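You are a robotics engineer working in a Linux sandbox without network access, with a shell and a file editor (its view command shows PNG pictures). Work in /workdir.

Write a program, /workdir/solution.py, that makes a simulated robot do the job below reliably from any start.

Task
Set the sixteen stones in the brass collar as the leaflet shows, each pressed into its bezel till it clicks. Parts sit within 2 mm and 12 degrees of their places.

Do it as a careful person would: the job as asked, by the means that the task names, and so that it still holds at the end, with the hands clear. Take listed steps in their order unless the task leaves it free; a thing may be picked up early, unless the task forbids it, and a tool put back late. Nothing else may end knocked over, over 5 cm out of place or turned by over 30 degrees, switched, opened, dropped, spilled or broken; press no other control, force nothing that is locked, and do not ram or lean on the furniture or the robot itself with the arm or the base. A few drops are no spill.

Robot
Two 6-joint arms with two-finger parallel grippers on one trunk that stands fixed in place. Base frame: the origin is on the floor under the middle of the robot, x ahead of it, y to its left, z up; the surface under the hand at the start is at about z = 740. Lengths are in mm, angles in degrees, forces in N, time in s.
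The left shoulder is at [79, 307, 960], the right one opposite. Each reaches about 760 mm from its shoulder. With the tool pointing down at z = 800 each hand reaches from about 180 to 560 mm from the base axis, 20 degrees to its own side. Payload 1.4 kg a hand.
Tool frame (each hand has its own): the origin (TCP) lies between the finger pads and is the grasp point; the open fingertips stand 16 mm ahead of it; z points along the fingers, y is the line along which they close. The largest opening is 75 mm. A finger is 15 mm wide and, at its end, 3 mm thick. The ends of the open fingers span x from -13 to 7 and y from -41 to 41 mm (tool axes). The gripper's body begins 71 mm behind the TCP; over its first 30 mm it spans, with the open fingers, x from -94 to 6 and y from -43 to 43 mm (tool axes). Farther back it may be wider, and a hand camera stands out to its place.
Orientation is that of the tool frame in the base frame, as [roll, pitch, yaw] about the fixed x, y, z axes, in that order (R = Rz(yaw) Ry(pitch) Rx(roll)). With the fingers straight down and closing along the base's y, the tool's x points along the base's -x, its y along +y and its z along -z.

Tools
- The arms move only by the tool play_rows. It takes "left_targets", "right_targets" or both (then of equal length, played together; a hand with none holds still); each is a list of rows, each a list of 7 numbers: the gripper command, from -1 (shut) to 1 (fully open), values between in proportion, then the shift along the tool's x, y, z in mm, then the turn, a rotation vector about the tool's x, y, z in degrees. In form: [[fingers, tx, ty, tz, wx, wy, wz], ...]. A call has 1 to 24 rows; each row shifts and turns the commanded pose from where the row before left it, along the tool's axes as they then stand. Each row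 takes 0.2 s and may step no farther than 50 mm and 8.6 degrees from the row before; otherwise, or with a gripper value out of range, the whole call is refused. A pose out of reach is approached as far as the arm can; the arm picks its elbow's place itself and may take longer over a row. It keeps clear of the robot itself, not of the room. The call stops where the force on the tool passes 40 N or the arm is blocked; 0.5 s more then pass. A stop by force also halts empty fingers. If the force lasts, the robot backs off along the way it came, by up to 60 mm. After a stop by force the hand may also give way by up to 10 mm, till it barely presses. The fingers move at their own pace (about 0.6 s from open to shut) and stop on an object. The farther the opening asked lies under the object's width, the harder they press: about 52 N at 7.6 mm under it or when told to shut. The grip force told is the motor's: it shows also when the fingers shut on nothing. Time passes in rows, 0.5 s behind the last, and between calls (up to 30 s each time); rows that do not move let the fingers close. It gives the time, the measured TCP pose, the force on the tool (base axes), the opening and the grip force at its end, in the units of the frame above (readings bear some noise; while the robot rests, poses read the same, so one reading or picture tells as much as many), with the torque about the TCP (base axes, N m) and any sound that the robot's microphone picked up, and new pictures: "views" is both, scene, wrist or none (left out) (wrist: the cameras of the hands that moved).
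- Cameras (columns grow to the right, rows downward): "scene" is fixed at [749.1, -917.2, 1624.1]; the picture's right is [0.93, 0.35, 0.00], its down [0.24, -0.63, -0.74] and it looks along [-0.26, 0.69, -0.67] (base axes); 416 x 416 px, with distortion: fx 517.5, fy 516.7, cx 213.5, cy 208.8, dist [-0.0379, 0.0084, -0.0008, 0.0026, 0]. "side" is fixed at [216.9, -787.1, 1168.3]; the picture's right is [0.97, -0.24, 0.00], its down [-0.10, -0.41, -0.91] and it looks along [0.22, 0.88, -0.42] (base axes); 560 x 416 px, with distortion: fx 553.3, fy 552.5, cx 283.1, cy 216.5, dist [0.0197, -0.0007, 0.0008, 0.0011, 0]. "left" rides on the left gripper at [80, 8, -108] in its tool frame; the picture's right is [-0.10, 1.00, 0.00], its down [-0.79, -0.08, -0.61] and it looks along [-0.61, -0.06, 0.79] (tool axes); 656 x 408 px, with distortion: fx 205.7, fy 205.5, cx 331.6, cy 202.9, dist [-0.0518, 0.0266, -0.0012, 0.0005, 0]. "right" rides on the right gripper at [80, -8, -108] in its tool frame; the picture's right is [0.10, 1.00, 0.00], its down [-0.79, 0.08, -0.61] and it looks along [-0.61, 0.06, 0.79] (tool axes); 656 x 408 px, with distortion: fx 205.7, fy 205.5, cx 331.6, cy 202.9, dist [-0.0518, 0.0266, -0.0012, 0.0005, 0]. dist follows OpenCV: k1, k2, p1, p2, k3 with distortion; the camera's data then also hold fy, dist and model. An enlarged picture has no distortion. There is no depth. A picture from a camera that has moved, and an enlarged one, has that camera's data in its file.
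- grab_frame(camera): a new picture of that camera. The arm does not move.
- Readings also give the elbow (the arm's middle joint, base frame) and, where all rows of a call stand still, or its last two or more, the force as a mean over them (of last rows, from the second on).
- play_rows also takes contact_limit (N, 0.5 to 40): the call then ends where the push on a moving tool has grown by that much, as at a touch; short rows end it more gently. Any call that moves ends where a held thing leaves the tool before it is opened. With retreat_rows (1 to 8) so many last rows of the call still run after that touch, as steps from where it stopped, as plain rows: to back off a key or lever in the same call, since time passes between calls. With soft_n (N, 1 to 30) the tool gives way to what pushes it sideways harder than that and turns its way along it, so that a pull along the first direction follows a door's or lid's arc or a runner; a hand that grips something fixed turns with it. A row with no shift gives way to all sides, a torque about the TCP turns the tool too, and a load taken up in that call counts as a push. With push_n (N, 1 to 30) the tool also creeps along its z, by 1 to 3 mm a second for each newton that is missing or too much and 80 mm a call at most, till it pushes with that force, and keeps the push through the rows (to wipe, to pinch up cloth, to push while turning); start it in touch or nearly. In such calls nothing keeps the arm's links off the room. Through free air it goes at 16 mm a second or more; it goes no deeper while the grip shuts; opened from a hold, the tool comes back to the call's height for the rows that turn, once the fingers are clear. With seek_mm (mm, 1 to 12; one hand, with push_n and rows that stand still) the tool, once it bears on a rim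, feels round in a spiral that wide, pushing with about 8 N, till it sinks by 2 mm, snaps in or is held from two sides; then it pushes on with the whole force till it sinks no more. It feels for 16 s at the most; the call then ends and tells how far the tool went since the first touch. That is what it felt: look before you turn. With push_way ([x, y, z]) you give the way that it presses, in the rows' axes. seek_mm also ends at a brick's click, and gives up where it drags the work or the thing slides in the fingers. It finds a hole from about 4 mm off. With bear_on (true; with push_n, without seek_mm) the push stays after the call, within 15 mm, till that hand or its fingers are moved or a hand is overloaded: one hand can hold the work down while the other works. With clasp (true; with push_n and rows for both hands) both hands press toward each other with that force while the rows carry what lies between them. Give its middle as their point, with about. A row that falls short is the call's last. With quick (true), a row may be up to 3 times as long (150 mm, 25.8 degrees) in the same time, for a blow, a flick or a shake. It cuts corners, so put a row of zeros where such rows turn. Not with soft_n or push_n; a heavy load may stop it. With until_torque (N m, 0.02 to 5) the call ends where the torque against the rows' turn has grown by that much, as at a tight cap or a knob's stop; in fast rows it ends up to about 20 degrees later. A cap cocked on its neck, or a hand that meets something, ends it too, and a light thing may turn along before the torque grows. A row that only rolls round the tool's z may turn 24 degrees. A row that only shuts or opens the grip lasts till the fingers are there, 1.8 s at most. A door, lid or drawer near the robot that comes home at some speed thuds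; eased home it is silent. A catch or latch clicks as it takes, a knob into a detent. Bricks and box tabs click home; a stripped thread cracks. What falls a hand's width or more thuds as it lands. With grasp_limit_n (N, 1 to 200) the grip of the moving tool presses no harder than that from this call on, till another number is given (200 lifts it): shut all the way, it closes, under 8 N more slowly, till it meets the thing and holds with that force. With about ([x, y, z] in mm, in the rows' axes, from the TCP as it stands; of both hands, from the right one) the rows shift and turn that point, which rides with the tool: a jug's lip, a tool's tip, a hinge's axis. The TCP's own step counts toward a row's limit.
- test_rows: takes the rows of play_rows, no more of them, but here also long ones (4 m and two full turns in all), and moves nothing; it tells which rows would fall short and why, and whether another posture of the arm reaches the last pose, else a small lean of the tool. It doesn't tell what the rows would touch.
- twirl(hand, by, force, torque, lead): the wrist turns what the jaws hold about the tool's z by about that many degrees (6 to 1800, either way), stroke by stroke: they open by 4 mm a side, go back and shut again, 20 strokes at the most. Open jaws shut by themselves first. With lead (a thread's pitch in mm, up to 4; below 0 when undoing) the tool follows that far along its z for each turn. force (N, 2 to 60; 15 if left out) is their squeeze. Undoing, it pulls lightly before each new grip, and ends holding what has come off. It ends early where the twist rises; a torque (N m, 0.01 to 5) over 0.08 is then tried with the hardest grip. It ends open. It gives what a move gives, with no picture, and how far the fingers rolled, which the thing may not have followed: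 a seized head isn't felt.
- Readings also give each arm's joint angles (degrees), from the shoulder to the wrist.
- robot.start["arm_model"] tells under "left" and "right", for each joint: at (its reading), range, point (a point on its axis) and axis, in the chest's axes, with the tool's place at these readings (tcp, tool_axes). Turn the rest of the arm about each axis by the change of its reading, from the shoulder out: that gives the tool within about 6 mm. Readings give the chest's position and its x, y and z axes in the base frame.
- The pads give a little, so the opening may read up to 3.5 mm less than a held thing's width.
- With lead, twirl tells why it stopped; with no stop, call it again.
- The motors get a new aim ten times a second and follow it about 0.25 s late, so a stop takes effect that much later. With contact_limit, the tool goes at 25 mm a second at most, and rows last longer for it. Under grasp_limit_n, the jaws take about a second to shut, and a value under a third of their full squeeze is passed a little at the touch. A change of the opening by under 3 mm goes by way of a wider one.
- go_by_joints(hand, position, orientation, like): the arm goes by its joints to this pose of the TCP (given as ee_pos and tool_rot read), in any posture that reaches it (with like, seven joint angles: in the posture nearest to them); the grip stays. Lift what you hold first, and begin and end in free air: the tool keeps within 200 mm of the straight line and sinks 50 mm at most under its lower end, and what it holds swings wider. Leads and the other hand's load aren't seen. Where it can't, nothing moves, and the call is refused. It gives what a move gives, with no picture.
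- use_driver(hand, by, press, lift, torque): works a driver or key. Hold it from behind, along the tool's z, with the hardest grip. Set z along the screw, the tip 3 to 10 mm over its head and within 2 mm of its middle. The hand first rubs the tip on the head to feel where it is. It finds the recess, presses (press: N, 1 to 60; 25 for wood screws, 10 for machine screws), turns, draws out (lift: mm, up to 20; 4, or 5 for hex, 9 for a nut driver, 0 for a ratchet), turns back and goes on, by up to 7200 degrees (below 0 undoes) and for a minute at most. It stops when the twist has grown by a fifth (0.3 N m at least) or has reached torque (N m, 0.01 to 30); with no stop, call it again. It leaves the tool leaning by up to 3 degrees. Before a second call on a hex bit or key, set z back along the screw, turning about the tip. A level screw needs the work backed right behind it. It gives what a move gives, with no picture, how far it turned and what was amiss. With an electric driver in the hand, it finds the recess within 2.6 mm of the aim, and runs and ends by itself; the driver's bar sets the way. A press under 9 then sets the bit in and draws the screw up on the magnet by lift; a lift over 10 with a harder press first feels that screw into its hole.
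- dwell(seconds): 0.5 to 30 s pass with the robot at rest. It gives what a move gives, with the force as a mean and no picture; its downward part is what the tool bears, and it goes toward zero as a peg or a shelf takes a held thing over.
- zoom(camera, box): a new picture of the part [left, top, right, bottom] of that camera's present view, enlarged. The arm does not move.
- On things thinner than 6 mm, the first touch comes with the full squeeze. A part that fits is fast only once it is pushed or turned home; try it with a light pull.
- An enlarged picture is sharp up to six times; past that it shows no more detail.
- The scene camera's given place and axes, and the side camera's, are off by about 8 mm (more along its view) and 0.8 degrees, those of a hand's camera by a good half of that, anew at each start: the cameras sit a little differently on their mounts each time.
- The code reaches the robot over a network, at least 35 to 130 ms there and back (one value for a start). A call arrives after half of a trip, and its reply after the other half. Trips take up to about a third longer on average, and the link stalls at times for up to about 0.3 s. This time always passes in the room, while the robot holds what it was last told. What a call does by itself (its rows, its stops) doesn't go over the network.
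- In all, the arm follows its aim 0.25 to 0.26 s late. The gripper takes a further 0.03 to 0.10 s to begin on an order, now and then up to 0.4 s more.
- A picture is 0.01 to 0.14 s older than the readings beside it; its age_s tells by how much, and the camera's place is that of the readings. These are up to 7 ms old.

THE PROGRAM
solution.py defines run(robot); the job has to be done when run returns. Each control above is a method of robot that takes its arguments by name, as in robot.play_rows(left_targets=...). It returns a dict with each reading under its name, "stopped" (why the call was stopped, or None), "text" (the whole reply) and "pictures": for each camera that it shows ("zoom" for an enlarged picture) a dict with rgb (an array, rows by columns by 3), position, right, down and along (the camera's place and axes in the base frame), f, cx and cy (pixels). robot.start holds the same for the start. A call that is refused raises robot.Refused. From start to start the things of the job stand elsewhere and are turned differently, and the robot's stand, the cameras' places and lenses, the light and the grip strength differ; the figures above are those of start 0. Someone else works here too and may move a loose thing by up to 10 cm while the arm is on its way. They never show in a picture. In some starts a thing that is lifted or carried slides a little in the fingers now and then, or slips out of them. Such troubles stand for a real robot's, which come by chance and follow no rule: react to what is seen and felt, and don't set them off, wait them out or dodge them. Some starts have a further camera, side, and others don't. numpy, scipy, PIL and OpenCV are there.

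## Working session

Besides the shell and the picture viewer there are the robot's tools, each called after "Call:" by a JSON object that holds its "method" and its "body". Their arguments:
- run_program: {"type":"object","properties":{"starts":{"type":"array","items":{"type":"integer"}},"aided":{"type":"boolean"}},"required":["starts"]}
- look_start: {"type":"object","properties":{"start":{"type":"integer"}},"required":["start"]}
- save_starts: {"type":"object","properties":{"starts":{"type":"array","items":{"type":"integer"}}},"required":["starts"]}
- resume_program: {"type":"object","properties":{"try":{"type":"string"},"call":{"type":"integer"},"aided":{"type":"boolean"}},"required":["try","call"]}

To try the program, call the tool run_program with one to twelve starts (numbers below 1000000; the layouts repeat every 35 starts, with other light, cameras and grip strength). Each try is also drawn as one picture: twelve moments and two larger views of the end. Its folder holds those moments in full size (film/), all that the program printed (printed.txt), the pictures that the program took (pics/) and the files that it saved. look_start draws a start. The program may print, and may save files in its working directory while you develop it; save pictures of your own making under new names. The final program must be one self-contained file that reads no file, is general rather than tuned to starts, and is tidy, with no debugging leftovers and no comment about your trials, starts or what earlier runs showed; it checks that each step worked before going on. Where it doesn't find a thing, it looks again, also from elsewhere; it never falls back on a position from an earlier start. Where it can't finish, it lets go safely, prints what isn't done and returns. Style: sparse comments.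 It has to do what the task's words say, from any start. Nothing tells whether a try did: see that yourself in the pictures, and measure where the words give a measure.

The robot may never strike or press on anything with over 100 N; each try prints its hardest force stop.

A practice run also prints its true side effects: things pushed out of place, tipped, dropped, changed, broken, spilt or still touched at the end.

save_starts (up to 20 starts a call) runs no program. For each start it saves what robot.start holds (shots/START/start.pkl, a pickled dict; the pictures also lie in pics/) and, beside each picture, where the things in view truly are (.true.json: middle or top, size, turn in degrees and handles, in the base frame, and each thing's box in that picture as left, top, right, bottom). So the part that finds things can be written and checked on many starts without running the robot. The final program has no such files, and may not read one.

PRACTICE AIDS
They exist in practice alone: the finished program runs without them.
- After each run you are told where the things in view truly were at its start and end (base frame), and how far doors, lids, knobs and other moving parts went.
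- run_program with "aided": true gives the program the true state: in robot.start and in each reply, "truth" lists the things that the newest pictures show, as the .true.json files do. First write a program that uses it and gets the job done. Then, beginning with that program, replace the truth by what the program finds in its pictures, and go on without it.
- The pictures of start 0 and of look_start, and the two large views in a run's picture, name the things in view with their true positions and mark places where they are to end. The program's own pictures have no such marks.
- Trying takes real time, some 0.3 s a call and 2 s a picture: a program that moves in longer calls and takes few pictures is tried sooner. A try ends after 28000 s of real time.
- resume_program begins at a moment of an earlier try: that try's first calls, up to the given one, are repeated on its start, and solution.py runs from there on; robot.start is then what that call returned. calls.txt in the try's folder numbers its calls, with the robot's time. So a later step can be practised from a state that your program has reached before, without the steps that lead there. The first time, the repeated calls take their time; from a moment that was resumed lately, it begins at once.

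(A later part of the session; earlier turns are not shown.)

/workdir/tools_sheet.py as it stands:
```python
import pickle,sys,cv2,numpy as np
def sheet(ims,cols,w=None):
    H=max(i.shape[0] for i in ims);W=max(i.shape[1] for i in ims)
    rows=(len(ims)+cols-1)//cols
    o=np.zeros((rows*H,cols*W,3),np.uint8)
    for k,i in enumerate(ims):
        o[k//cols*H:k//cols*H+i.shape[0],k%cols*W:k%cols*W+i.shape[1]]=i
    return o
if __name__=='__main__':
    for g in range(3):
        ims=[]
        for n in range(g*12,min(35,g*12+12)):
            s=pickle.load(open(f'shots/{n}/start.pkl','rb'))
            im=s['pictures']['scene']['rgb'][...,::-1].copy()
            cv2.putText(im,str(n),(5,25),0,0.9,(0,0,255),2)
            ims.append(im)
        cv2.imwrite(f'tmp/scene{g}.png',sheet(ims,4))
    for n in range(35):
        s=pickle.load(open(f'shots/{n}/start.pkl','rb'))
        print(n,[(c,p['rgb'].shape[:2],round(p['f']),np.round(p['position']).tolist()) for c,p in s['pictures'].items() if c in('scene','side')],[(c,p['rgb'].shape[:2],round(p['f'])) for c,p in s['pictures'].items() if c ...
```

```bash
cd /workdir; cat > tmp/stat2.py <<'E'
import json,glob,collections,numpy as np,pickle
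for n in range(35):
    th={}
    for f in glob.glob(f'shots/{n}/pics/*.true.json'):
        for t in json.load(open(f))['things']:
            th[(t['name'],tuple(t['centre']))]=t
    for t in th.values():
        if t['tilt']: print(n,{k:v for k,v in t.items() if k!='box'})
E
python3 tmp/stat2.py; cat shots/1/pics/000_side.true.json | head -c 600
```

```text
1 {'name': 'teardrop teal stone', 'centre': [392.0, 409.0, 746.0], 'size': [19.0, 27.0, 12.0], 'yaw': -177.0, 'tilt': 171, 'foot_top_z': [738.0, 754.0]}
3 {'name': 'small round red stone', 'centre': [544.0, 352.0, 747.0], 'size': [15.0, 15.0, 12.0], 'yaw': 0.0, 'tilt': 90, 'foot_top_z': [738.0, 757.0]}
3 {'name': 'oval blue stone', 'centre': [409.0, -65.0, 747.0], 'size': [14.0, 22.0, 12.0], 'yaw': 110.0, 'tilt': 90, 'foot_top_z': [739.0, 755.0]}
4 {'name': 'small round white stone', 'centre': [713.0, 365.0, 746.0], 'size': [15.0, 15.0, 12.0], 'yaw': 90.0, 'tilt': 164, 'foot_top_z': [738.0, 754.0]}
4 {'name': 'square blue stone', 'centre': [505.0, -237.0, 747.0], 'size': [15.0, 15.0, 12.0], 'yaw': 13.0, 'tilt': 90, 'foot_top_z': [740.0, 755.0]}
8 {'name': 'oval orange stone', 'centre': [486.0, -193.0, 751.0], 'size': [14.0, 22.0, 12.0], 'yaw': -11.0, 'tilt': 48, 'foot_top_z': [738.0, 764.0]}
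9 {'name': 'small round red stone', 'centre': [545.0, 252.0, 747.0], 'size': [15.0, 15.0, 12.0], 'yaw': -180.0, 'tilt': 90, 'foot_top_z': [737.0, 758.0]}
9 {'name': 'oval orange stone', 'centre': [512.0, -156.0, 747.0], 'size': [14.0, 22.0, 12.0], 'yaw': 101.0, 'tilt': 90, 'foot_top_z': [739.0, 755.0]}
9 {'name': 'teardrop teal stone', 'centre': [700.0, 254.0, 749.0], 'size': [19.0, 27.0, 12.0], 'yaw': 105.0, 'tilt': 34, 'foot_top_z': [737.0, 761.0]}
11 {'name': 'small round white stone', 'centre': [570.0, 368.0, 747.0], 'size': [15.0, 15.0, 12.0], 'yaw': 25.0, 'tilt': 126, 'foot_top_z': [736.0, 758.0]}
13 {'name': 'square blue stone', 'centre': [396.0, 55.0, 746.0], 'size': [15.0, 15.0, 12.0], 'yaw': 90.0, 'tilt': 164, 'foot_top_z': [738.0, 754.0]}
13 {'name': 'small round white stone', 'centre': [588.0, 313.0, 746.0], 'size': [15.0, 15.0, 12.0], 'yaw': 13.0, 'tilt': 180, 'foot_top_z': [740.0, 752.0]}
13 {'name': 'small round teal stone', 'centre': [389.0, -272.0, 747.0], 'size': [15.0, 15.0, 12.0], 'yaw': -98.0, 'tilt': 126, 'foot_top_z': [736.0, 758.0]}
15 {'name': 'square blue stone', 'centre': [393.0, -185.0, 746.0], 'size': [15.0, 15.0, 12.0], 'yaw': -78.0, 'tilt': 164, 'foot_top_z': [738.0, 754.0]}
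19 {'name': 'small round teal stone', 'centre': [385.0, 83.0, 747.0], 'size': [15.0, 15.0, 12.0], 'yaw': -93.0, 'tilt': 90, 'foot_top_z': [739.0, 756.0]}
20 {'name': 'large round teal stone', 'centre': [436.0, -36.0, 750.0], 'size': [20.0, 20.0, 12.0], 'yaw': 99.0, 'tilt': 90, 'foot_top_z': [739.0, 761.0]}
21 {'name': 'small round red stone', 'centre': [415.0, 133.0, 746.0], 'size': [15.0, 15.0, 12.0], 'yaw': 65.0, 'tilt': 164, 'foot_top_z': [738.0, 754.0]}
22 {'name': 'square blue stone', 'centre': [404.0, 56.0, 746.0], 'size': [15.0, 15.0, 12.0], 'yaw': 33.0, 'tilt': 164, 'foot_top_z': [738.0, 754.0]}
24 {'name': 'small round red stone', 'centre': [451.0, -72.0, 746.0], 'size': [15.0, 15.0, 12.0], 'yaw': 126.0, 'tilt': 164, 'foot_top_z': [737.0, 755.0]}
24 {'name': 'oval orange stone', 'centre': [457.0, 3.0, 747.0], 'size': [14.0, 22.0, 12.0], 'yaw': 128.0, 'tilt': 90, 'foot_top_z': [739.0, 755.0]}
24 {'name': 'large round teal stone', 'centre': [554.0, -354.0, 746.0], 'size': [20.0, 20.0, 12.0], 'yaw': 60.0, 'tilt': 180, 'foot_top_z': [740.0, 752.0]}
24 {'name': 'oval blue stone', 'centre': [442.0, 62.0, 747.0], 'size': [14.0, 22.0, 12.0], 'yaw': -12.0, 'tilt': 122, 'foot_top_z': [737.0, 757.0]}
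26 {'name': 'teardrop teal stone', 'centre': [395.0, 103.0, 746.0], 'size': [19.0, 27.0, 12.0], 'yaw': -9.0, 'tilt': 179, 'foot_top_z': [740.0, 752.0]}
27 {'name': 'large round teal stone', 'centre': [412.0, 305.0, 751.0], 'size': [20.0, 20.0, 12.0], 'yaw': -67.0, 'tilt': 59, 'foot_top_z': [736.0, 766.0]}
29 {'name': 'large round teal stone', 'centre': [406.0, 5.0, 750.0], 'size': [20.0, 20.0, 12.0], 'yaw': -88.0, 'tilt': 90, 'foot_top_z': [737.0, 763.0]}
29 {'name': 'teardrop teal stone', 'centre': [413.0, 80.0, 753.0], 'size': [19.0, 27.0, 12.0], 'yaw': -114.0, 'tilt': 54, 'foot_top_z': [736.0, 770.0]}
30 {'name': 'large round teal stone', 'centre': [458.0, 78.0, 750.0], 'size': [20.0, 20.0, 12.0], 'yaw': 90.0, 'tilt': 90, 'foot_top_z': [736.0, 764.0]}
32 {'name': 'small round white stone', 'centre': [384.0, 49.0, 747.0], 'size': [15.0, 15.0, 12.0], 'yaw': -105.0, 'tilt': 90, 'foot_top_z': [737.0, 758.0]}
32 {'name': 'large round teal stone', 'centre': [576.0, 359.0, 750.0], 'size': [20.0, 20.0, 12.0], 'yaw': 2.0, 'tilt': 90, 'foot_top_z': [737.0, 763.0]}
34 {'name': 'small round red stone', 'centre': [391.0, 124.0, 747.0], 'size': [15.0, 15.0, 12.0], 'yaw': -126.0, 'tilt': 90, 'foot_top_z': [737.0, 758.0]}
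{"time_s": 0.0, "things": [{"name": "small round red stone", "centre": [465.0, 492.0, 746.0], "size": [15.0, 15.0, 12.0], "yaw": 71.0, "tilt": 0, "foot_top_z": [740.0, 752.0], "box": [297, 356, 305, 365]}, {"name": "square blue stone", "centre": [402.0, 67.0, 746.0], "size": [15.0, 15.0, 12.0], "yaw": 8.0, "tilt": 0, "foot_top_z": [740.0, 752.0], "box": [267, 211, 275, 219]}, {"name": "small round white stone", "centre": [353.0, 435.0, 746.0], "size": [15.0, 15.0, 12.0], "yaw": 25.0, "tilt": 0, "foot_top_z": [740.0, 752.0], "box": [342, 319, 349, 328]}, {"name": "large round red stone", "centr
```

View /workdir/tmp/scene1.png

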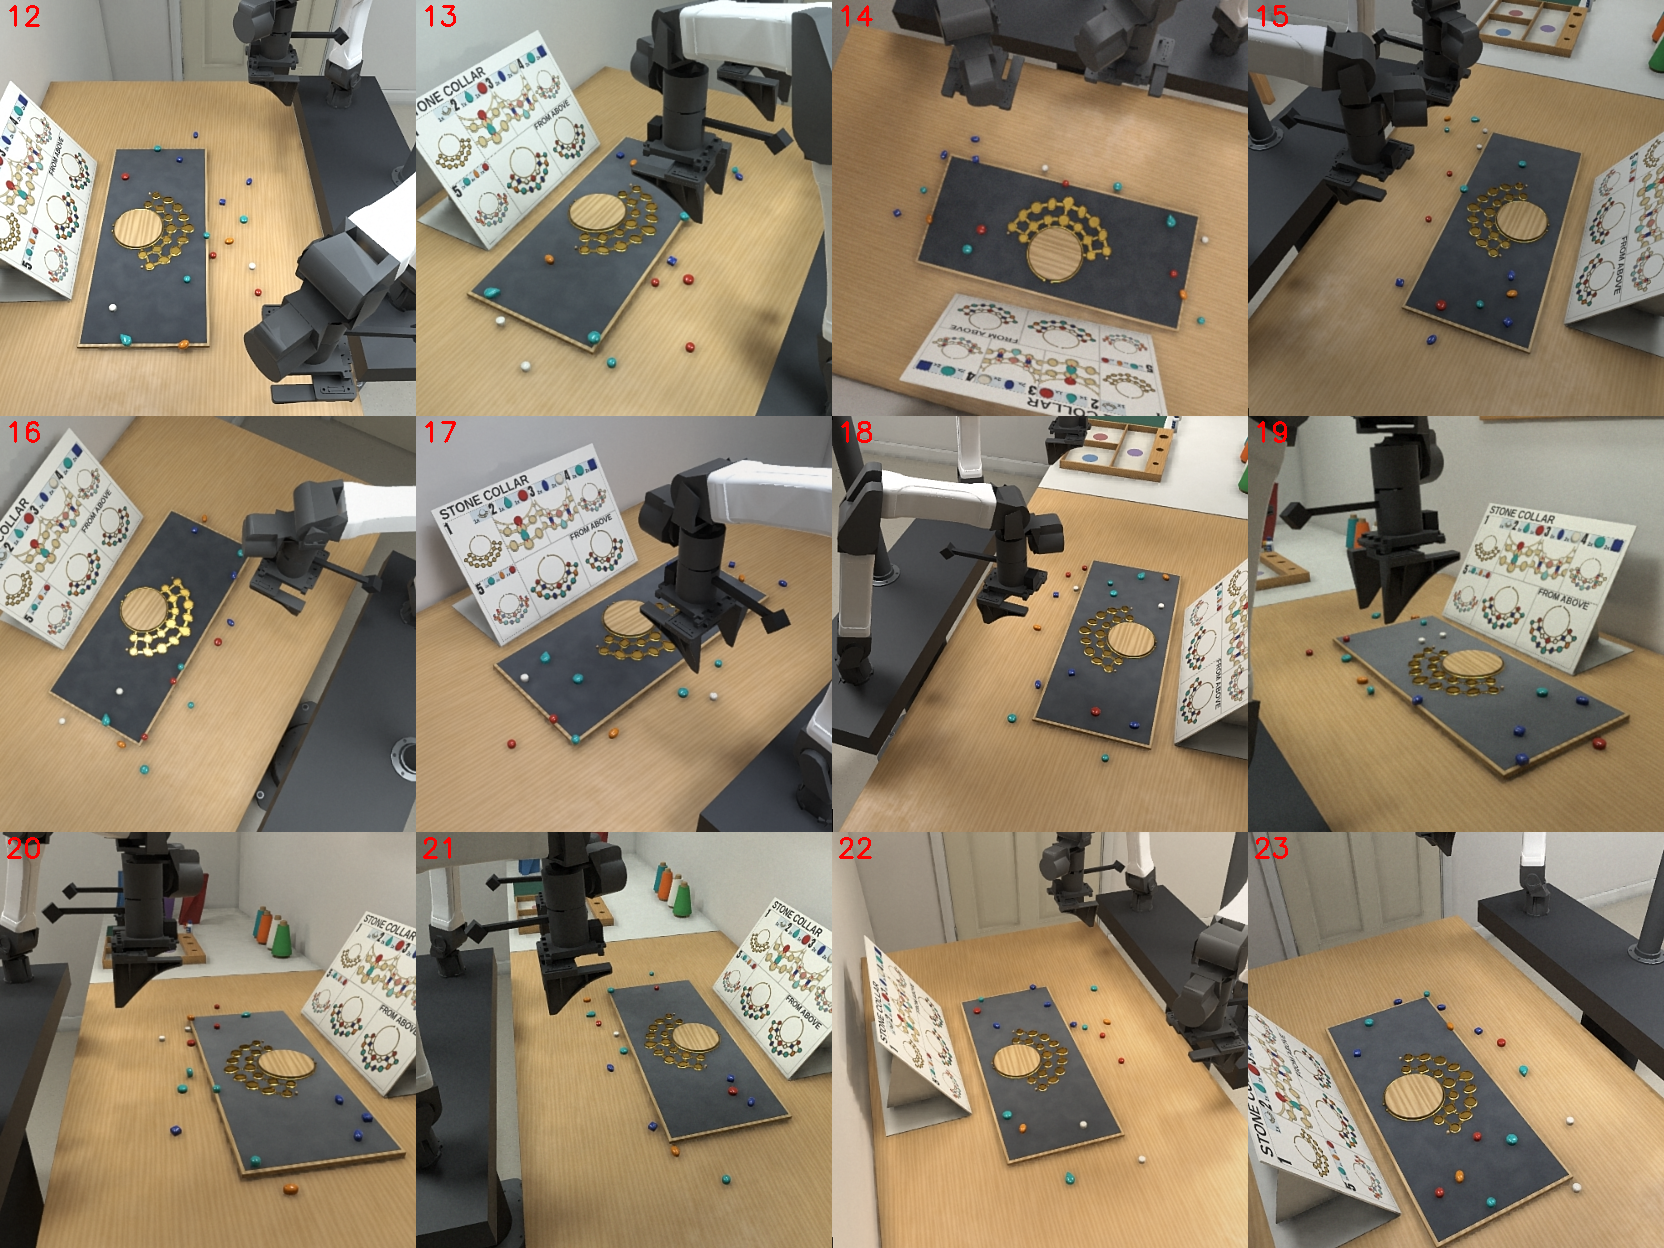

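```bash
cd /workdir; cat > solution.py <<'E'
import numpy as np, time
def run(robot):
    r=robot.zoom(camera='scene',box=[10,20,220,230])
    print({k:(v if k!='pictures' else {c:{a:(b if a!='rgb' else b.shape) for a,b in p.items()} for c,p in v.items()}) for k,v in r.items()})
    robot.zoom(camera='scene',box=[10,70,110,170])
    robot.zoom(camera='scene',box=[90,30,190,130])
    robot.zoom(camera='scene',box=[40,130,140,230])
    robot.zoom(camera='scene',box=[120,90,220,190])
    robot.zoom(camera='scene',box=[170,160,270,260])
    r=robot.zoom(camera='right',box=[300,100,400,150])
    print({k:(v if k!='pictures' else {c:{a:(b if a!='rgb' else b.shape) for a,b in p.items()} for c,p in v.items()}) for k,v in r.items()})
    r=robot.play_rows(left_targets=[[1,0,0,-10,0,0,0]]*2,views='wrist')
    print({k:(v if k!='pictures' else {c:{a:(b if a!='rgb' else b.shape) for a,b in p.items()} for c,p in v.items()}) for k,v in r.items()})
    for i in range(4):
        r=robot.play_rows(left_targets=[[1,0,0,0,0,0,0]]*2)
        print(r['text'])
    print([a for a in dir(robot) if not a.startswith('_')])
E
```

```text
(no output)
```

Call:
{"method": "run_program", "body": {"starts": [17], "aided": true}}

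```text
start 17: the program ran to its end; ended at 6 s after 12 calls; force stops 0; side effects: none; picture: runs/004_start17/film.png
truly, at the start (base frame, mm): small round red stone middle [499.0, 522.0, 746.0], turned -67.0 degrees; square blue stone middle [560.0, -174.0, 746.0], turned -63.0 degrees; small round white stone middle [324.0, 187.0, 746.0], turned -96.0 degrees; large round red stone middle [385.0, -77.0, 746.0], turned -13.0 degrees; small round white stone middle [599.0, 422.0, 758.0], turned -15.0 degrees; square blue stone middle [653.0, -48.0, 758.0], turned -110.0 degrees; small round red stone middle [484.0, 441.0, 758.0], turned 1.0 degrees; small round teal stone middle [423.0, 440.0, 758.0], turned -154.0 degrees; oval orange stone middle [394.0, 378.0, 746.0], turned -177.0 degrees; large round teal stone middle [371.0, 221.0, 746.0], turned 96.0 degrees; oval blue stone middle [580.0, -79.0, 758.0], turned 37.0 degrees; teardrop teal stone middle [615.0, 360.0, 758.0], turned -132.0 degrees; oval blue stone middle [429.0, -201.0, 746.0], turned 94.0 degrees; large round teal stone middle [526.0, 349.0, 758.0], turned 116.0 degrees; oval orange stone middle [501.0, -133.0, 758.0], turned -133.0 degrees; small round teal stone middle [371.0, 114.0, 746.0], turned 65.0 degrees
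truly, at the end (base frame, mm): small round red stone middle [499.0, 522.0, 746.0], turned -67.0 degrees; square blue stone middle [560.0, -174.0, 746.0], turned -63.0 degrees; small round white stone middle [324.0, 187.0, 746.0], turned -96.0 degrees; large round red stone middle [385.0, -77.0, 746.0], turned -13.0 degrees; small round white stone middle [599.0, 422.0, 758.0], turned -15.0 degrees; square blue stone middle [653.0, -48.0, 758.0], turned -110.0 degrees; small round red stone middle [484.0, 441.0, 758.0], turned 1.0 degrees; small round teal stone middle [423.0, 440.0, 758.0], turned -154.0 degrees; oval orange stone middle [394.0, 378.0, 746.0], turned -177.0 degrees; large round teal stone middle [371.0, 221.0, 746.0], turned 96.0 degrees; oval blue stone middle [580.0, -79.0, 758.0], turned 37.0 degrees; teardrop teal stone middle [615.0, 360.0, 758.0], turned -132.0 degrees; oval blue stone middle [429.0, -201.0, 746.0], turned 94.0 degrees; large round teal stone middle [526.0, 349.0, 758.0], turned 116.0 degrees; oval orange stone middle [501.0, -133.0, 758.0], turned -133.0 degrees; small round teal stone middle [371.0, 114.0, 746.0], turned 65.0 degrees
e: 3.7
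left_ee_pos: [283.9, 275.7, 982.6]
left_tool_rot: [179.8, 0.1, -179.9]
left_contact_force: [-0.7, 0.3, -1.2]
left_mean force: [-0.5, 0.15, -1.05]
left_moment: [-0.01, -0.04, 0.0]
left_finger_gap: 75.0
left_gripper_force: 0.1
left_joint angles: [5.3, -0.8, 0.0, 104.7, 76.0, 90.2, 5.4]
left_elbow: [76.0, 298.0, 1223.9]
right_ee_pos: [307.5, -381.4, 962.7]
right_tool_rot: [-179.2, -0.1, 179.8]
right_contact_force: [-0.7, -0.7, -0.7]
right_mean force: [-0.2, -0.32, -0.12]
right_moment: [0.0, -0.02, -0.01]
right_finger_gap: 75.0
right_gripper_force: 0.0
right_joint angles: [-15.2, 6.7, 0.0, 101.5, 71.7, 90.8, -15.0]
right_elbow: [109.0, -312.9, 1222.0]
left joints allow a turn about the tool's z of: [130.0, -120.0]
chest position: [0.1, 0.0, 960.0]
chest axes: [[1.0, 0.0, 0.0], [0.0, 1.0, 0.0], [0.0, 0.0, 1.0]]
time: 4.7
left_ee_pos: [284.0, 275.7, 982.7]
left_tool_rot: [179.8, 0.1, -179.9]
left_contact_force: [-0.3, 0.7, -0.5]
left_mean force: [-0.6, 0.17, -0.79]
left_moment: [-0.01, -0.04, -0.01]
left_finger_gap: 75.0
left_gripper_force: 0.1
left_joint angles: [5.3, -0.8, 0.0, 104.7, 76.0, 90.2, 5.4]
left_elbow: [76.0, 298.0, 1223.9]
right_ee_pos: [307.5, -381.4, 962.7]
right_tool_rot: [-179.2, -0.1, 179.8]
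right_contact_force: [-0.2, -0.6, 0.8]
right_mean force: [-0.13, -0.19, 0.19]
right_moment: [0.05, 0.0, 0.02]
right_finger_gap: 75.0
right_gripper_force: 0.0
right_joint angles: [-15.2, 6.7, 0.0, 101.5, 71.7, 90.8, -15.0]
right_elbow: [109.0, -312.9, 1222.0]
left joints allow a turn about the tool's z of: [130.0, -120.0]
chest position: [0.1, 0.0, 960.0]
chest axes: [[1.0, 0.0, 0.0], [0.0, 1.0, 0.0], [0.0, 0.0, 1.0]]
time: 5.7
left_ee_pos: [284.0, 275.7, 982.7]
left_tool_rot: [179.8, 0.1, -179.9]
left_contact_force: [-0.4, -0.1, -2.3]
left_mean force: [-0.51, 0.16, -0.82]
left_moment: [-0.01, -0.02, 0.0]
left_finger_gap: 75.0
left_gripper_force: 0.1
left_joint angles: [5.3, -0.8, 0.0, 104.7, 76.0, 90.2, 5.4]
left_elbow: [76.0, 298.0, 1223.9]
right_ee_pos: [307.5, -381.4, 962.7]
right_tool_rot: [-179.2, -0.1, 179.8]
right_contact_force: [0.2, -0.7, -0.3]
right_mean force: [-0.02, 0.0, -0.15]
right_moment: [0.01, -0.03, 0.0]
right_finger_gap: 75.0
right_gripper_force: 0.1
right_joint angles: [-15.2, 6.7, 0.0, 101.5, 71.7, 90.8, -15.0]
right_elbow: [109.0, -312.9, 1222.0]
left joints allow a turn about the tool's z of: [130.0, -120.0]
chest position: [0.1, 0.0, 960.0]
chest axes: [[1.0, 0.0, 0.0], [0.0, 1.0, 0.0], [0.0, 0.0, 1.0]]
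['Refused', 'start']
```

```bash
cd /workdir; ls runs/004_start17 runs/004_start17/pics; cat runs/004_start17/calls.txt; cut -c1-1500 runs/004_start17/printed.txt | head -5; python3 -c "
import cv2,glob
from tools_sheet import sheet
fs=sorted(glob.glob('runs/004_start17/pics/*zoom*.png'))
print([(f,cv2.imread(f).shape) for f in fs])
cv2.imwrite('tmp/a.png',sheet([cv2.imread(f) for f in fs[:6]],3))
"
```

```text
runs/004_start17:
calls.txt
film
film.png
pics
printed.txt
solution.py

runs/004_start17/pics:
000_left.json
000_left.png
000_right.json
000_right.png
000_scene.json
000_scene.png
000_side.json
000_side.png
001_zoom.json
001_zoom.png
002_zoom.json
002_zoom.png
003_zoom.json
003_zoom.png
004_zoom.json
004_zoom.png
005_zoom.json
005_zoom.png
006_zoom.json
006_zoom.png
007_zoom.json
007_zoom.png
008_left.json
008_left.png
1 0.1 s zoom
2 0.2 s zoom
3 0.3 s zoom
4 0.4 s zoom
5 0.5 s zoom
6 0.6 s zoom
7 0.7 s zoom
8 1.7 s play_rows
9 2.7 s play_rows
10 3.7 s play_rows
11 4.7 s play_rows
12 5.7 s play_rows
{'stopped': None, 'text': '1.95 times; it has an f, cx and cy of its own', '1.95 times; it has an f, cx and cy of its own': '', 'truth': [{'name': 'small round red stone', 'centre': [499.0, 522.0, 746.0], 'size': [15.0, 15.0, 12.0], 'yaw': -67.0, 'tilt': 0, 'foot_top_z': [740.0, 752.0]}, {'name': 'square blue stone', 'centre': [560.0, -174.0, 746.0], 'size': [15.0, 15.0, 12.0], 'yaw': -63.0, 'tilt': 0, 'foot_top_z': [740.0, 752.0]}, {'name': 'small round white stone', 'centre': [324.0, 187.0, 746.0], 'size': [15.0, 15.0, 12.0], 'yaw': -96.0, 'tilt': 0, 'foot_top_z': [740.0, 752.0]}, {'name': 'large round red stone', 'centre': [385.0, -77.0, 746.0], 'size': [20.0, 20.0, 12.0], 'yaw': -13.0, 'tilt': 0, 'foot_top_z': [740.0, 752.0]}, {'name': 'small round white stone',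 'centre': [599.0, 422.0, 758.0], 'size': [15.0, 15.0, 12.0], 'yaw': -15.0, 'tilt': 0, 'foot_top_z': [752.0, 764.0]}, {'name': 'square blue stone', 'centre': [653.0, -48.0, 758.0], 'size': [15.0, 15.0, 12.0], 'yaw': -110.0, 'tilt': 0, 'foot_top_z': [752.0, 764.0]}, {'name': 'small round red stone', 'centre': [484.0, 441.0, 758.0], 'size': [15.0, 15.0, 12.0], 'yaw': 1.0, 'tilt': 0, 'foot_top_z': [752.0, 764.0]}, {'name': 'small round teal stone', 'centre': [423.0, 440.0, 758.0], 'size': [15.0, 15.0, 12.0], 'yaw': -154.0, 'tilt': 0, 'foot_top_z': [752.0, 764.0]}, {'name': 'oval orange stone', 'centre': [394.0, 378.0, 746.0], 'size': [14.0, 22.0, 12.0], 'yaw': -177.0, 'tilt': 0, 'foot_top_z': [740.0, 752.0]}, {'name':
{'stopped': None, 'text': '6.47 times; it has an f, cx and cy of its own', '6.47 times; it has an f, cx and cy of its own': '', 'truth': [{'name': 'small round red stone', 'centre': [499.0, 522.0, 746.0], 'size': [15.0, 15.0, 12.0], 'yaw': -67.0, 'tilt': 0, 'foot_top_z': [740.0, 752.0]}, {'name': 'square blue stone', 'centre': [560.0, -174.0, 746.0], 'size': [15.0, 15.0, 12.0], 'yaw': -63.0, 'tilt': 0, 'foot_top_z': [740.0, 752.0]}, {'name': 'small round white stone', 'centre': [324.0, 187.0, 746.0], 'size': [15.0, 15.0, 12.0], 'yaw': -96.0, 'tilt': 0, 'foot_top_z': [740.0, 752.0]}, {'name': 'large round red stone', 'centre': [385.0, -77.0, 746.0], 'size': [20.0, 20.0, 12.0], 'yaw': -13.0, 'tilt': 0, 'foot_top_z': [740.0, 752.0]}, {'name': 'small round white stone', 'centre': [599.0, 422.0, 758.0], 'size': [15.0, 15.0, 12.0], 'yaw': -15.0, 'tilt': 0, 'foot_top_z': [752.0, 764.0]}, {'name': 'square blue stone', 'centre': [653.0, -48.0, 758.0], 'size': [15.0, 15.0, 12.0], 'yaw': -110.0, 'tilt': 0, 'foot_top_z': [752.0, 764.0]}, {'name': 'small round red stone',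 'centre': [484.0, 441.0, 758.0], 'size': [15.0, 15.0, 12.0], 'yaw': 1.0, 'tilt': 0, 'foot_top_z': [752.0, 764.0]}, {'name': 'small round teal stone', 'centre': [423.0, 440.0, 758.0], 'size': [15.0, 15.0, 12.0], 'yaw': -154.0, 'tilt': 0, 'foot_top_z': [752.0, 764.0]}, {'name': 'oval orange stone', 'centre': [394.0, 378.0, 746.0], 'size': [14.0, 22.0, 12.0], 'yaw': -177.0, 'tilt': 0, 'foot_top_z': [740.0, 752.0]}, {'name':
{'stopped': None, 'text': "time: 1.7\nleft_ee_pos: [283.7, 275.7, 982.7]\nleft_tool_rot: [179.8, 0.1, -179.9]\nleft_contact_force: [-1.1, 0.1, -0.4]\nleft_moment: [-0.06, -0.02, -0.02]\nleft_finger_gap: 75.0\nleft_gripper_force: 0.0\nleft_joint angles: [5.3, -0.8, 0.0, 104.8, 76.0, 90.2, 5.4]\nleft_elbow: [76.0, 298.0, 1223.9]\nright_ee_pos: [307.5, -381.4, 962.7]\nright_tool_rot: [-179.2, -0.1, 179.8]\nright_contact_force: [0.5, -0.3, -0.6]\nright_moment: [0.02, 0.03, -0.01]\nright_finger_gap: 75.0\nright_gripper_force: 0.0\nright_joint angles: [-15.2, 6.7, 0.0, 101.5, 71.7, 90.8, -15.0]\nright_elbow: [109.0, -312.9, 1222.0]\nleft joints allow a turn about the tool's z of: [130.0, -120.0]\nchest position: [0.1, 0.0, 960.0]\nchest axes: [[1.0, 0.0, 0.0], [0.0, 1.0, 0.0], [0.0, 0.0, 1.0]]", 'time': 1.7, 'left_ee_pos': [283.7, 275.7, 982.7], 'left_tool_rot': [179.8, 0.1, -179.9], 'left_contact_force': [-1.1, 0.1, -0.4], 'left_moment': [-0.06, -0.02, -0.02], 'left_finger_gap': 75.0, 'left_gripper_force': 0.0, 'left_joint angles': [5.3, -0.8, 0.0, 104.8, 76.0, 90.2, 5.4], 'left_elbow': [76.0, 298.0, 1223.9], 'right_ee_pos': [307.5, -381.4, 962.7], 'right_tool_rot': [-179.2, -0.1, 179.8], 'right_contact_force': [0.5, -0.3, -0.6], 'right_moment': [0.02, 0.03, -0.01], 'right_finger_gap': 75.0, 'right_gripper_force': 0.0, 'right_joint angles': [-15.2, 6.7, 0.0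, 101.5, 71.7, 90.8, -15.0], 'right_elbow': [109.0, -312.9, 1222.0], "left joints allow a turn about the tool's z of": [130.0,
time: 2.7
left_ee_pos: [283.9, 275.8, 982.6]
[('runs/004_start17/pics/001_zoom.png', (416, 416, 3)), ('runs/004_start17/pics/002_zoom.png', (416, 416, 3)), ('runs/004_start17/pics/003_zoom.png', (416, 416, 3)), ('runs/004_start17/pics/004_zoom.png', (416, 416, 3)), ('runs/004_start17/pics/005_zoom.png', (416, 416, 3)), ('runs/004_start17/pics/006_zoom.png', (416, 416, 3)), ('runs/004_start17/pics/007_zoom.png', (412, 656, 3))]
```

View /workdir/tmp/a.png

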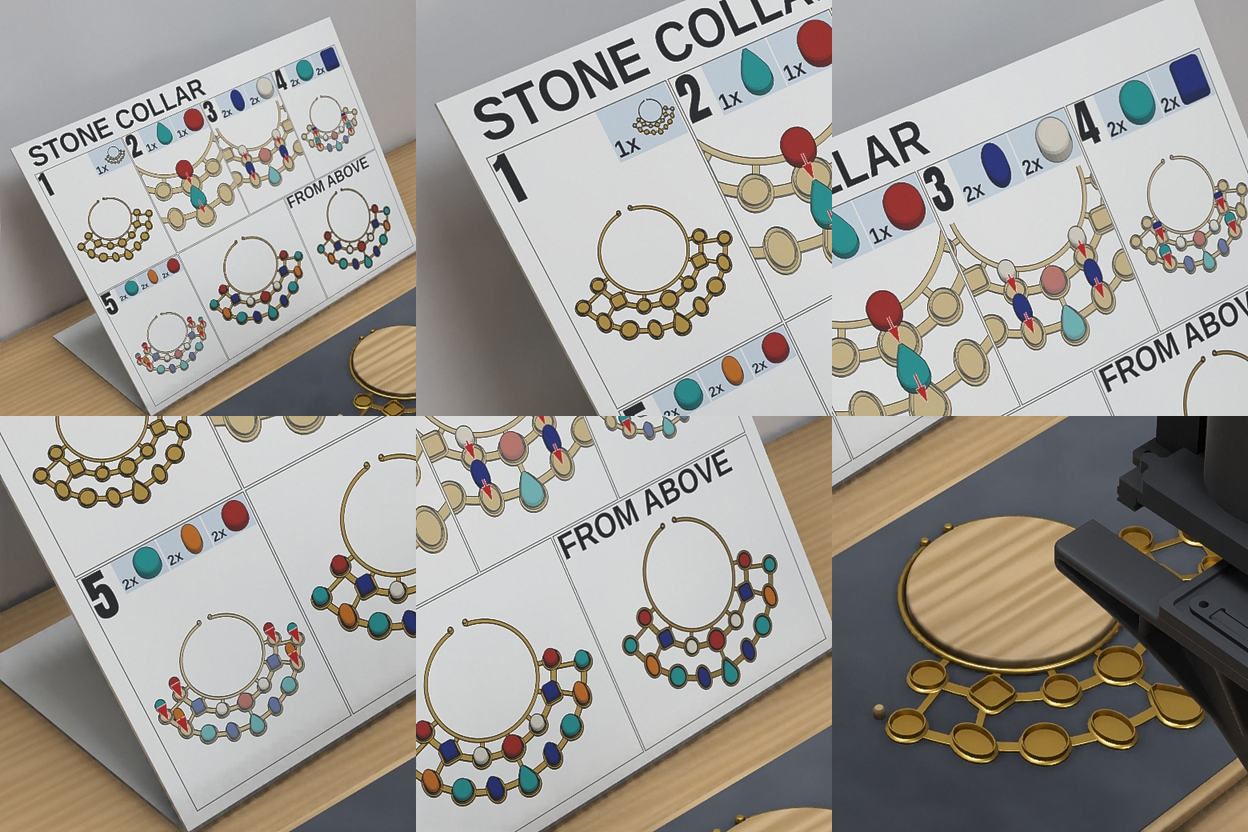

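```bash
cd /workdir; cat > devlib.py <<'E'
import numpy as np, pickle, cv2
from scipy.spatial.transform import Rotation as Rot
def rv(v): return Rot.from_rotvec(np.radians(v)).as_matrix()
def rpy(a): return Rot.from_euler('xyz',a,degrees=True).as_matrix()
def torv(R): return np.degrees(Rot.from_matrix(R).as_rotvec())
DOWN=np.diag([-1.,1,-1])
def tool(yaw,tilt=0,lean=0):
    # yaw: heading of the tool's -x; tilt>0: fingers lead away from the camera side
    return rv([0,0,yaw])@rv([0,-tilt,0])@rv([lean,0,0])@DOWN
class Arm:
    def __init__(s,robot,side):
        s.r=robot;s.side=side;s.last=robot.start;s.g=1.0
        s.p,s.R=s.meas()
    def meas(s):
        return np.array(s.last[s.side+'_ee_pos']),rpy(s.last[s.side+'_tool_rot'])
    def rows(s,p,R,step=35,turn=7,g=None):
        if g is not None: s.g=g
        w=torv(s.R.T@R);d=np.array(p)-s.p
        n=int(max(1,np.ceil(np.linalg.norm(d)/step),np.ceil(np.linalg.norm(w)/turn)))
        out=[]
        for i in range(n):
            out.append([s.g,*(s.R.T@d/n),*(w/n)]);s.R=s.R@rv(w/n)
        s.p=np.array(p,float)
        return [[float(x) for x in r] for r in out]
    def play(s,rows,**k):
        for i in range(0,len(rows),24):
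            s.last=s.r.play_rows(**{s.side+'_targets':rows[i:i+24]},**k)
        return s.last
    def go(s,p,R=None,step=35,turn=7,g=None,hold=0,**k):
        rows=s.rows(p,s.R if R is None else R,step,turn,g)
        return s.play(rows+[[s.g,0,0,0,0,0,0]]*hold,**k)
    def show(s,tag=''):
        p,R=s.meas();l=s.last;n=s.side
        print(tag,'t',l['time'],'p',p,'err',np.round(p-s.p,1),'rerr',np.round(torv(R@s.R.T),1),'F',l[n+'_contact_force'],'gap',l[n+'_finger_gap'],'q',l[n+'_joint angles'],l['stopped'])
def project(c,P):
    d=np.atleast_2d(P)-c['position']
    x=d@c['right']/(d@c['along']);y=d@c['down']/(d@c['along'])
    if 'dist' in c and c['dist'] is not None:
        k1,k2,p1,p2,k3=c['dist'];r=x*x+y*y;a=1+k1*r+k2*r*r+k3*r**3
        x,y=x*a+2*p1*x*y+p2*(r+2*x*x),y*a+p1*(r+2*y*y)+2*p2*x*y
    return np.c_[c['f']*x+c['cx'],c.get('fy',c['f'])*y+c['cy']]
E
cat > solution.py <<'E'
import sys; sys.path.insert(0,'/workdir')
from devlib import *
def run(robot):
    L=Arm(robot,'left');Rr=Arm(robot,'right')
    L.go([380,200,850],tool(-15,0));L.show('a')
    for ax in range(3):
      for sg in (1,-1):
        for i in range(10):
            d=np.zeros(3);d[ax]=sg*1.0
            L.go(L.p+d);L.show(f'{ax} {sg}')
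    L.go([470,60,830],tool(-30,0),views='wrist');L.show('b')
    for box in ([0,0,656,408],[164,80,492,284],[250,120,414,222],[250,200,414,302]):
        r=robot.zoom(camera='left',box=box);print(r['text'],{k:v for k,v in r['pictures']['zoom'].items() if k!='rgb'})
    L.go([480,40,830],tool(-30,-15),views='wrist',g=-1,hold=3);L.show('c')
    for box in ([164,80,492,284],[277,170,386,238]):
        r=robot.zoom(camera='left',box=box);print(r['text'],{k:v for k,v in r['pictures']['zoom'].items() if k!='rgb'})
    for c in ('side','scene'):
        im=robot.start['pictures'][c]
        u,v=project(im,L.meas()[0])[0]
        robot.zoom(camera=c,box=[int(u-45),int(v-45),int(u+45),int(v+45)])
E
```

```text
(no output)
```

Call:
{"method": "run_program", "body": {"starts": [0]}}

```text
start 0: the program ran to its end; ended at 50 s after 71 calls; force stops 0; side effects: none; picture: runs/005_start0/film.png
truly, at the start (base frame, mm): small round red stone middle [421.0, 13.0, 758.0], turned 63.0 degrees; square blue stone middle [355.0, -68.0, 746.0], turned 75.0 degrees; small round white stone middle [605.0, 203.0, 758.0], turned -115.0 degrees; large round red stone middle [349.0, 38.0, 746.0], turned -17.0 degrees; square blue stone middle [427.0, -249.0, 758.0], turned -64.0 degrees; small round red stone middle [427.0, 63.0, 758.0], turned 106.0 degrees; small round teal stone middle [445.0, 162.0, 758.0], turned -143.0 degrees; oval orange stone middle [374.0, 309.0, 746.0], turned -115.0 degrees; large round teal stone middle [368.0, -202.0, 746.0], turned 43.0 degrees; oval blue stone middle [641.0, -264.0, 758.0], turned 10.0 degrees; teardrop teal stone middle [492.0, 286.0, 758.0], turned -89.0 degrees; oval blue stone middle [466.0, -343.0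, 746.0], turned -30.0 degrees; large round teal stone middle [540.0, 307.0, 746.0], turned -95.0 degrees; oval orange stone middle [600.0, -200.0, 758.0], turned 159.0 degrees; small round teal stone middle [523.0, -342.0, 746.0], turned -74.0 degrees; brass collar middle [550.0, 5.0, 754.0], turned -90.0 degrees
truly, at the end (base frame, mm): small round red stone middle [421.0, 13.0, 758.0], turned 63.0 degrees; square blue stone middle [355.0, -68.0, 746.0], turned 75.0 degrees; small round white stone middle [605.0, 203.0, 758.0], turned -115.0 degrees; large round red stone middle [349.0, 38.0, 746.0], turned -17.0 degrees; small round white stone middle [587.0, 310.0, 746.0], turned -14.0 degrees; square blue stone middle [427.0, -249.0, 758.0], turned -64.0 degrees; small round red stone middle [427.0, 63.0, 758.0], turned 106.0 degrees; small round teal stone middle [445.0, 162.0, 758.0], turned -143.0 degrees; oval orange stone middle [374.0, 309.0, 746.0], turned -115.0 degrees; large round teal stone middle [368.0, -202.0, 746.0], turned 43.0 degrees; oval blue stone middle [641.0, -264.0, 758.0], turned 10.0 degrees; teardrop teal stone middle [492.0, 286.0, 758.0], turned -89.0 degrees; oval blue stone middle [466.0, -343.0, 746.0], turned -30.0 degrees; large round teal stone middle [540.0, 307.0, 746.0], turned -95.0 degrees; oval orange stone middle [600.0, -200.0, 758.0], turned 159.0 degrees; small round teal stone middle [523.0, -342.0, 746.0], turned -74.0 degrees
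.6 0.9] rerr [ 0.1 -0.1  0. ] F [0.7, -0.6, -0.2] gap 75.0 q [17.0, 28.6, 0.0, 98.0, 53.4, 90.1, 2.0] None
2 -1 t 45.9 p [380.6 200.7 853.5] err [0.6 0.7 1.5] rerr [ 0.  -0.2  0. ] F [1.0, -0.1, 0.8] gap 75.0 q [17.0, 28.6, 0.0, 98.0, 53.2, 90.1, 2.0] None
2 -1 t 46.7 p [380.5 200.6 853.4] err [0.5 0.6 2.4] rerr [ 0.  -0.2  0. ] F [0.5, 0.2, 0.6] gap 75.0 q [17.0, 28.6, 0.0, 98.0, 53.2, 90.1, 2.0] None
2 -1 t 47.4 p [380.5 200.3 852.7] err [0.5 0.3 2.7] rerr [ 0.  -0.2  0. ] F [0.1, 0.7, 0.2] gap 75.0 q [17.0, 28.6, 0.0, 98.2, 53.0, 90.1, 2.0] None
b t 49.0 p [473.9  61.5 833.4] err [3.9 1.5 3.4] rerr [-0.6 -0.9  0.6] F [-6.9, 4.5, -1.1] gap 75.0 q [29.8, 68.3, 0.0, 31.7, 78.9, 89.9, 0.5] None
0.98 times; it has an f, cx and cy of its own {'position': array([406.7, 109.7, 939.8]), 'right': array([0.5733, 0.8193, 0.0013]), 'down': array([ 0.6369, -0.4467,  0.6283]), 'along': array([ 0.5154, -0.3594, -0.7779]), 'f': 202.1, 'cx': 331.0, 'cy': 203.8, 'age_s': 0.032}
1.95 times; it has an f, cx and cy of its own {'position': array([406.2, 109.9, 941.7]), 'right': array([0.5734, 0.8193, 0.0013]), 'down': array([ 0.6361, -0.4461,  0.6296]), 'along': array([ 0.5164, -0.3602, -0.777 ]), 'f': 400.8, 'cx': 335.5, 'cy': 246.8, 'age_s': 0.025}
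3.95 times; it has an f, cx and cy of its own {'position': array([405.8, 109.9, 943.7]), 'right': array([0.5735, 0.8192, 0.0018]), 'down': array([ 0.6333, -0.4448,  0.6332]), 'along': array([ 0.5196, -0.3621, -0.7739]), 'f': 811.8, 'cx': 326.7, 'cy': 333.3, 'age_s': 0.028}
3.93 times; it has an f, cx and cy of its own {'position': array([406.3, 109.7, 945.2]), 'right': array([0.5736, 0.8192, 0.0025]), 'down': array([ 0.6299, -0.443 ,  0.6381]), 'along': array([ 0.5237, -0.3645, -0.7701]), 'f': 808.3, 'cx': 326.7, 'cy': 12.8, 'age_s': 0.032}
c t 50.1 p [512.7  36.5 831.8] err [32.7 -3.5  1.8] rerr [-12.9 -22.2   0.2] F [-4.7, 3.9, -2.0] gap 0.0 q [30.2, 74.7, 0.0, 18.4, 76.2, 90.0, 0.4] None
1.95 times; it has an f, cx and cy of its own {'position': array([432.3,  92.5, 920.8]), 'right': array([0.5776, 0.8161, 0.0177]), 'down': array([ 0.5317, -0.3925,  0.7505]), 'along': array([ 0.6194, -0.4241, -0.6606]), 'f': 400.8, 'cx': 335.5, 'cy': 246.8, 'age_s': 0.024}
5.98 times; it has an f, cx and cy of its own {'position': array([432.4,  92.5, 921.1]), 'right': array([0.5777, 0.816 , 0.0181]), 'down': array([ 0.5304, -0.3921,  0.7516]), 'along': array([ 0.6205, -0.4246, -0.6593]), 'f': 1230.2, 'cx': 328.6, 'cy': 198.8, 'age_s': 0.027}
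```

```bash
cd /workdir; head -62 runs/005_start0/printed.txt | sed -e 's/ gap.*//' -e 's/ p \[[^]]*\]//' | cut -c1-90; tail -12 runs/005_start0/calls.txt; ls runs/005_start0/pics/*.png; python3 -c "
import cv2,glob
from tools_sheet import sheet
fs=sorted(glob.glob('runs/005_start0/pics/*.png'))[4:]
cv2.imwrite('tmp/a.png',sheet([cv2.imread(f) for f in fs],3))
"
```

```text
a t 2.2 err [-2.5  0.   2.2] rerr [ 0.1 -0.   0.2] F [-3.4, 1.7, -0.1]
0 1 t 2.9 err [-1.9 -0.6  1.5] rerr [ 0.1 -0.   0.2] F [-1.8, 1.3, -0.5]
0 1 t 3.7 err [-1.8 -1.   1. ] rerr [ 0.1 -0.1  0.2] F [-2.4, 1.1, -0.1]
0 1 t 4.5 err [-1.2 -0.9  0.5] rerr [ 0.  -0.2  0.2] F [-2.3, 0.4, 0.6]
0 1 t 5.2 err [-0.6 -0.5  0.3] rerr [ 0.  -0.2  0.3] F [-2.0, 0.0, 0.4]
0 1 t 6.0 err [-0.5 -1.1 -0.1] rerr [ 0.  -0.2  0.3] F [-2.1, 0.5, -0.2]
0 1 t 6.7 err [-1.1 -0.7  0.9] rerr [ 0.  -0.2  0.3] F [-2.3, 1.1, -0.1]
0 1 t 7.5 err [-0.9 -1.2  0.2] rerr [ 0.  -0.2  0.3] F [-1.8, 0.8, 0.2]
0 1 t 8.2 err [-0.6 -1.5  0.8] rerr [ 0.  -0.2  0.3] F [-1.7, 0.4, 0.6]
0 1 t 9.0 err [ 0.2 -1.2  1.3] rerr [ 0.  -0.2  0.2] F [-5.9, 0.9, -0.8]
0 1 t 9.7 err [-0.6 -2.5  1.1] rerr [ 0.  -0.2  0. ] F [-6.1, 2.4, -1.7]
0 -1 t 10.5 err [ 1.2 -1.5  0.9] rerr [ 0.  -0.3  0.2] F [0.6, 0.2, 0.4]
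0 -1 t 11.2 err [ 1.5 -1.5  0.8] rerr [ 0.  -0.2  0.2] F [0.6, -1.0, -0.8]
0 -1 t 12.0 err [ 0.3 -1.4 -0.5] rerr [0.1 0.1 0.1] F [2.4, -0.6, 1.5]
0 -1 t 12.7 err [-0.2 -0.3 -0.6] rerr [0.1 0.2 0.1] F [1.9, -0.3, 0.5]
0 -1 t 13.5 err [-0.8 -0.2 -0.9] rerr [ 0.2  0.3 -0. ] F [1.8, -0.2, 0.4]
0 -1 t 14.2 err [-0.8 -1.2 -1.4] rerr [ 0.2  0.3 -0.1] F [5.9, -2.0, 0.6]
0 -1 t 15.0 err [-0.7  0.3 -1.7] rerr [ 0.2  0.4 -0. ] F [0.6, -0.4, -0.5]
0 -1 t 15.8 err [ 0.3  0.1 -0.9] rerr [ 0.2  0.3 -0. ] F [1.9, -0.9, -0.9]
0 -1 t 16.5 err [ 0.3 -0.1 -1.2] rerr [ 0.2  0.3 -0.1] F [1.8, -0.9, -0.7]
0 -1 t 17.3 err [-0.5  0.3 -1.2] rerr [ 0.2  0.3 -0.1] F [3.7, 0.0, -0.1]
1 1 t 18.0 err [-1.  -0.4 -1.7] rerr [ 0.2  0.4 -0.1] F [2.2, -1.5, 0.2]
1 1 t 18.8 err [-1.2 -0.3 -1.9] rerr [ 0.2  0.4 -0. ] F [1.4, -0.2, -0.5]
1 1 t 19.5 err [-1.1 -0.9 -1.2] rerr [ 0.2  0.3 -0. ] F [1.5, -1.5, 0.6]
1 1 t 20.3 err [-1.5 -1.1 -1.3] rerr [ 0.2  0.3 -0. ] F [-0.3, -0.8, -0.9]
1 1 t 21.0 err [-1.1 -1.8 -1.5] rerr [ 0.1  0.2 -0.1] F [2.9, -0.2, 0.2]
1 1 t 21.8 err [-1.1 -1.3 -1.6] rerr [ 0.2  0.3 -0. ] F [1.0, -0.7, -0.4]
1 1 t 22.5 err [-1.5 -1.2 -1.5] rerr [0.2 0.3 0.1] F [1.9, 0.2, 0.1]
1 1 t 23.3 err [-1.7 -1.1 -1.7] rerr [0.2 0.3 0.1] F [1.4, -0.7, -1.0]
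1 1 t 24.1 err [-1.4 -1.5 -0.7] rerr [ 0.2  0.3 -0. ] F [2.0, 0.0, -1.2]
1 1 t 24.8 err [-1.  -0.8 -1.4] rerr [0.2 0.3 0.1] F [-0.9, 0.5, -0.3]
1 -1 t 25.6 err [-0.9  0.  -1.2] rerr [0.1 0.2 0.1] F [-0.2, -1.3, 1.1]
1 -1 t 26.3 err [-1.2  0.  -0.9] rerr [ 0.1  0.2 -0. ] F [0.5, 0.7, -0.6]
1 -1 t 27.1 err [-1.5  0.2 -0.9] rerr [ 0.1  0.2 -0. ] F [-0.5, -0.3, -0.5]
1 -1 t 27.8 err [-1.8  0.8 -1. ] rerr [ 0.2  0.3 -0. ] F [-3.6, 1.3, 0.3]
1 -1 t 28.6 err [-1.6  1.4 -0.7] rerr [ 0.1  0.2 -0. ] F [-1.3, 1.2, 0.2]
1 -1 t 29.3 err [-1.4  1.  -0.7] rerr [ 0.1  0.1 -0. ] F [-1.7, 0.7, 0.1]
1 -1 t 30.1 err [-1.4  1.  -0.3] rerr [ 0.1  0.1 -0. ] F [-0.3, 0.5, 1.2]
1 -1 t 30.8 err [-1.4  1.6 -0.3] rerr [ 0.1 -0.  -0. ] F [-2.0, 0.3, -0.9]
1 -1 t 31.6 err [-0.5  0.9  0. ] rerr [ 0.1 -0.1  0. ] F [-1.6, 1.4, 0.2]
1 -1 t 32.3 err [0.  1.3 0.4] rerr [ 0.  -0.2  0. ] F [-1.5, 1.2, -0.3]
2 1 t 33.1 err [-0.2  1.1 -0.4] rerr [ 0.  -0.2  0. ] F [0.0, 0.4, 0.2]
2 1 t 33.8 err [-0.3  1.1 -0.7] rerr [ 0.1 -0.1  0. ] F [-2.3, 1.3, -0.2]
2 1 t 34.6 err [-0.9  1.2 -0.8] rerr [ 0.1  0.1 -0. ] F [-4.9, 2.0, -0.7]
2 1 t 35.4 err [-0.4  1.3 -1.5] rerr [ 0.1 -0.  -0. ] F [-0.3, 0.5, -0.5]
2 1 t 36.1 err [-0.4  0.7 -1.1] rerr [ 0.1  0.1 -0. ] F [-1.4, -0.2, -0.6]
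2 1 t 36.9 err [-0.4  0.9 -1.7] rerr [ 0.1  0.2 -0. ] F [-0.5, 0.7, -1.2]
2 1 t 37.6 err [-0.2  0.7 -2.2] rerr [ 0.1  0.1 -0. ] F [0.2, 0.2, -0.7]
2 1 t 38.4 err [-0.3  0.8 -3.2] rerr [ 0.1  0.2 -0. ] F [-1.2, 0.9, -0.3]
2 1 t 39.1 err [-0.1  0.9 -3.1] rerr [ 0.2  0.3 -0. ] F [-1.0, 0.2, -1.3]
2 1 t 39.9 err [-0.7  1.4 -3.1] rerr [0.2 0.4 0.1] F [-3.9, 1.4, -1.7]
2 -1 t 40.6 err [-0.7  0.5 -2.3] rerr [ 0.2  0.3 -0. ] F [-0.1, 0.0, -0.3]
2 -1 t 41.4 err [-0.4  0.6 -1.2] rerr [ 0.2  0.3 -0. ] F [1.8, 0.4, 0.1]
2 -1 t 42.1 err [-0.5  0.6 -0.3] rerr [ 0.2  0.3 -0. ] F [0.0, -0.9, 0.3]
2 -1 t 42.9 err [-0.4  0.7 -0.2] rerr [ 0.1  0.2 -0. ] F [2.1, -0.5, 0.0]
2 -1 t 43.6 err [0.6 0.3 0.4] rerr [ 0.1 -0.  -0. ] F [1.0, 0.2, 0.2]
2 -1 t 44.4 err [0.3 0.8 0.7] rerr [ 0.1 -0.1  0. ] F [1.2, 0.7, 1.5]
2 -1 t 45.1 err [0.  0.6 0.9] rerr [ 0.1 -0.1  0. ] F [0.7, -0.6, -0.2]
2 -1 t 45.9 err [0.6 0.7 1.5] rerr [ 0.  -0.2  0. ] F [1.0, -0.1, 0.8]
2 -1 t 46.7 err [0.5 0.6 2.4] rerr [ 0.  -0.2  0. ] F [0.5, 0.2, 0.6]
2 -1 t 47.4 err [0.5 0.3 2.7] rerr [ 0.  -0.2  0. ] F [0.1, 0.7, 0.2]
b t 49.0 err [3.9 1.5 3.4] rerr [-0.6 -0.9  0.6] F [-6.9, 4.5, -1.1]
60 46.7 s play_rows
61 47.4 s play_rows
62 49.0 s play_rows
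63 49.0 s zoom
64 49.1 s zoom
65 49.1 s zoom
66 49.2 s zoom
67 50.1 s play_rows
68 50.1 s zoom
69 50.2 s zoom
70 50.3 s zoom
71 50.4 s zoom
runs/005_start0/pics/000_left.png
runs/005_start0/pics/000_right.png
runs/005_start0/pics/000_scene.png
runs/005_start0/pics/000_side.png
runs/005_start0/pics/071_left.png
runs/005_start0/pics/072_zoom.png
runs/005_start0/pics/073_zoom.png
runs/005_start0/pics/074_zoom.png
runs/005_start0/pics/075_zoom.png
runs/005_start0/pics/076_left.png
runs/005_start0/pics/077_zoom.png
runs/005_start0/pics/078_zoom.png
runs/005_start0/pics/079_zoom.png
runs/005_start0/pics/080_zoom.png
```

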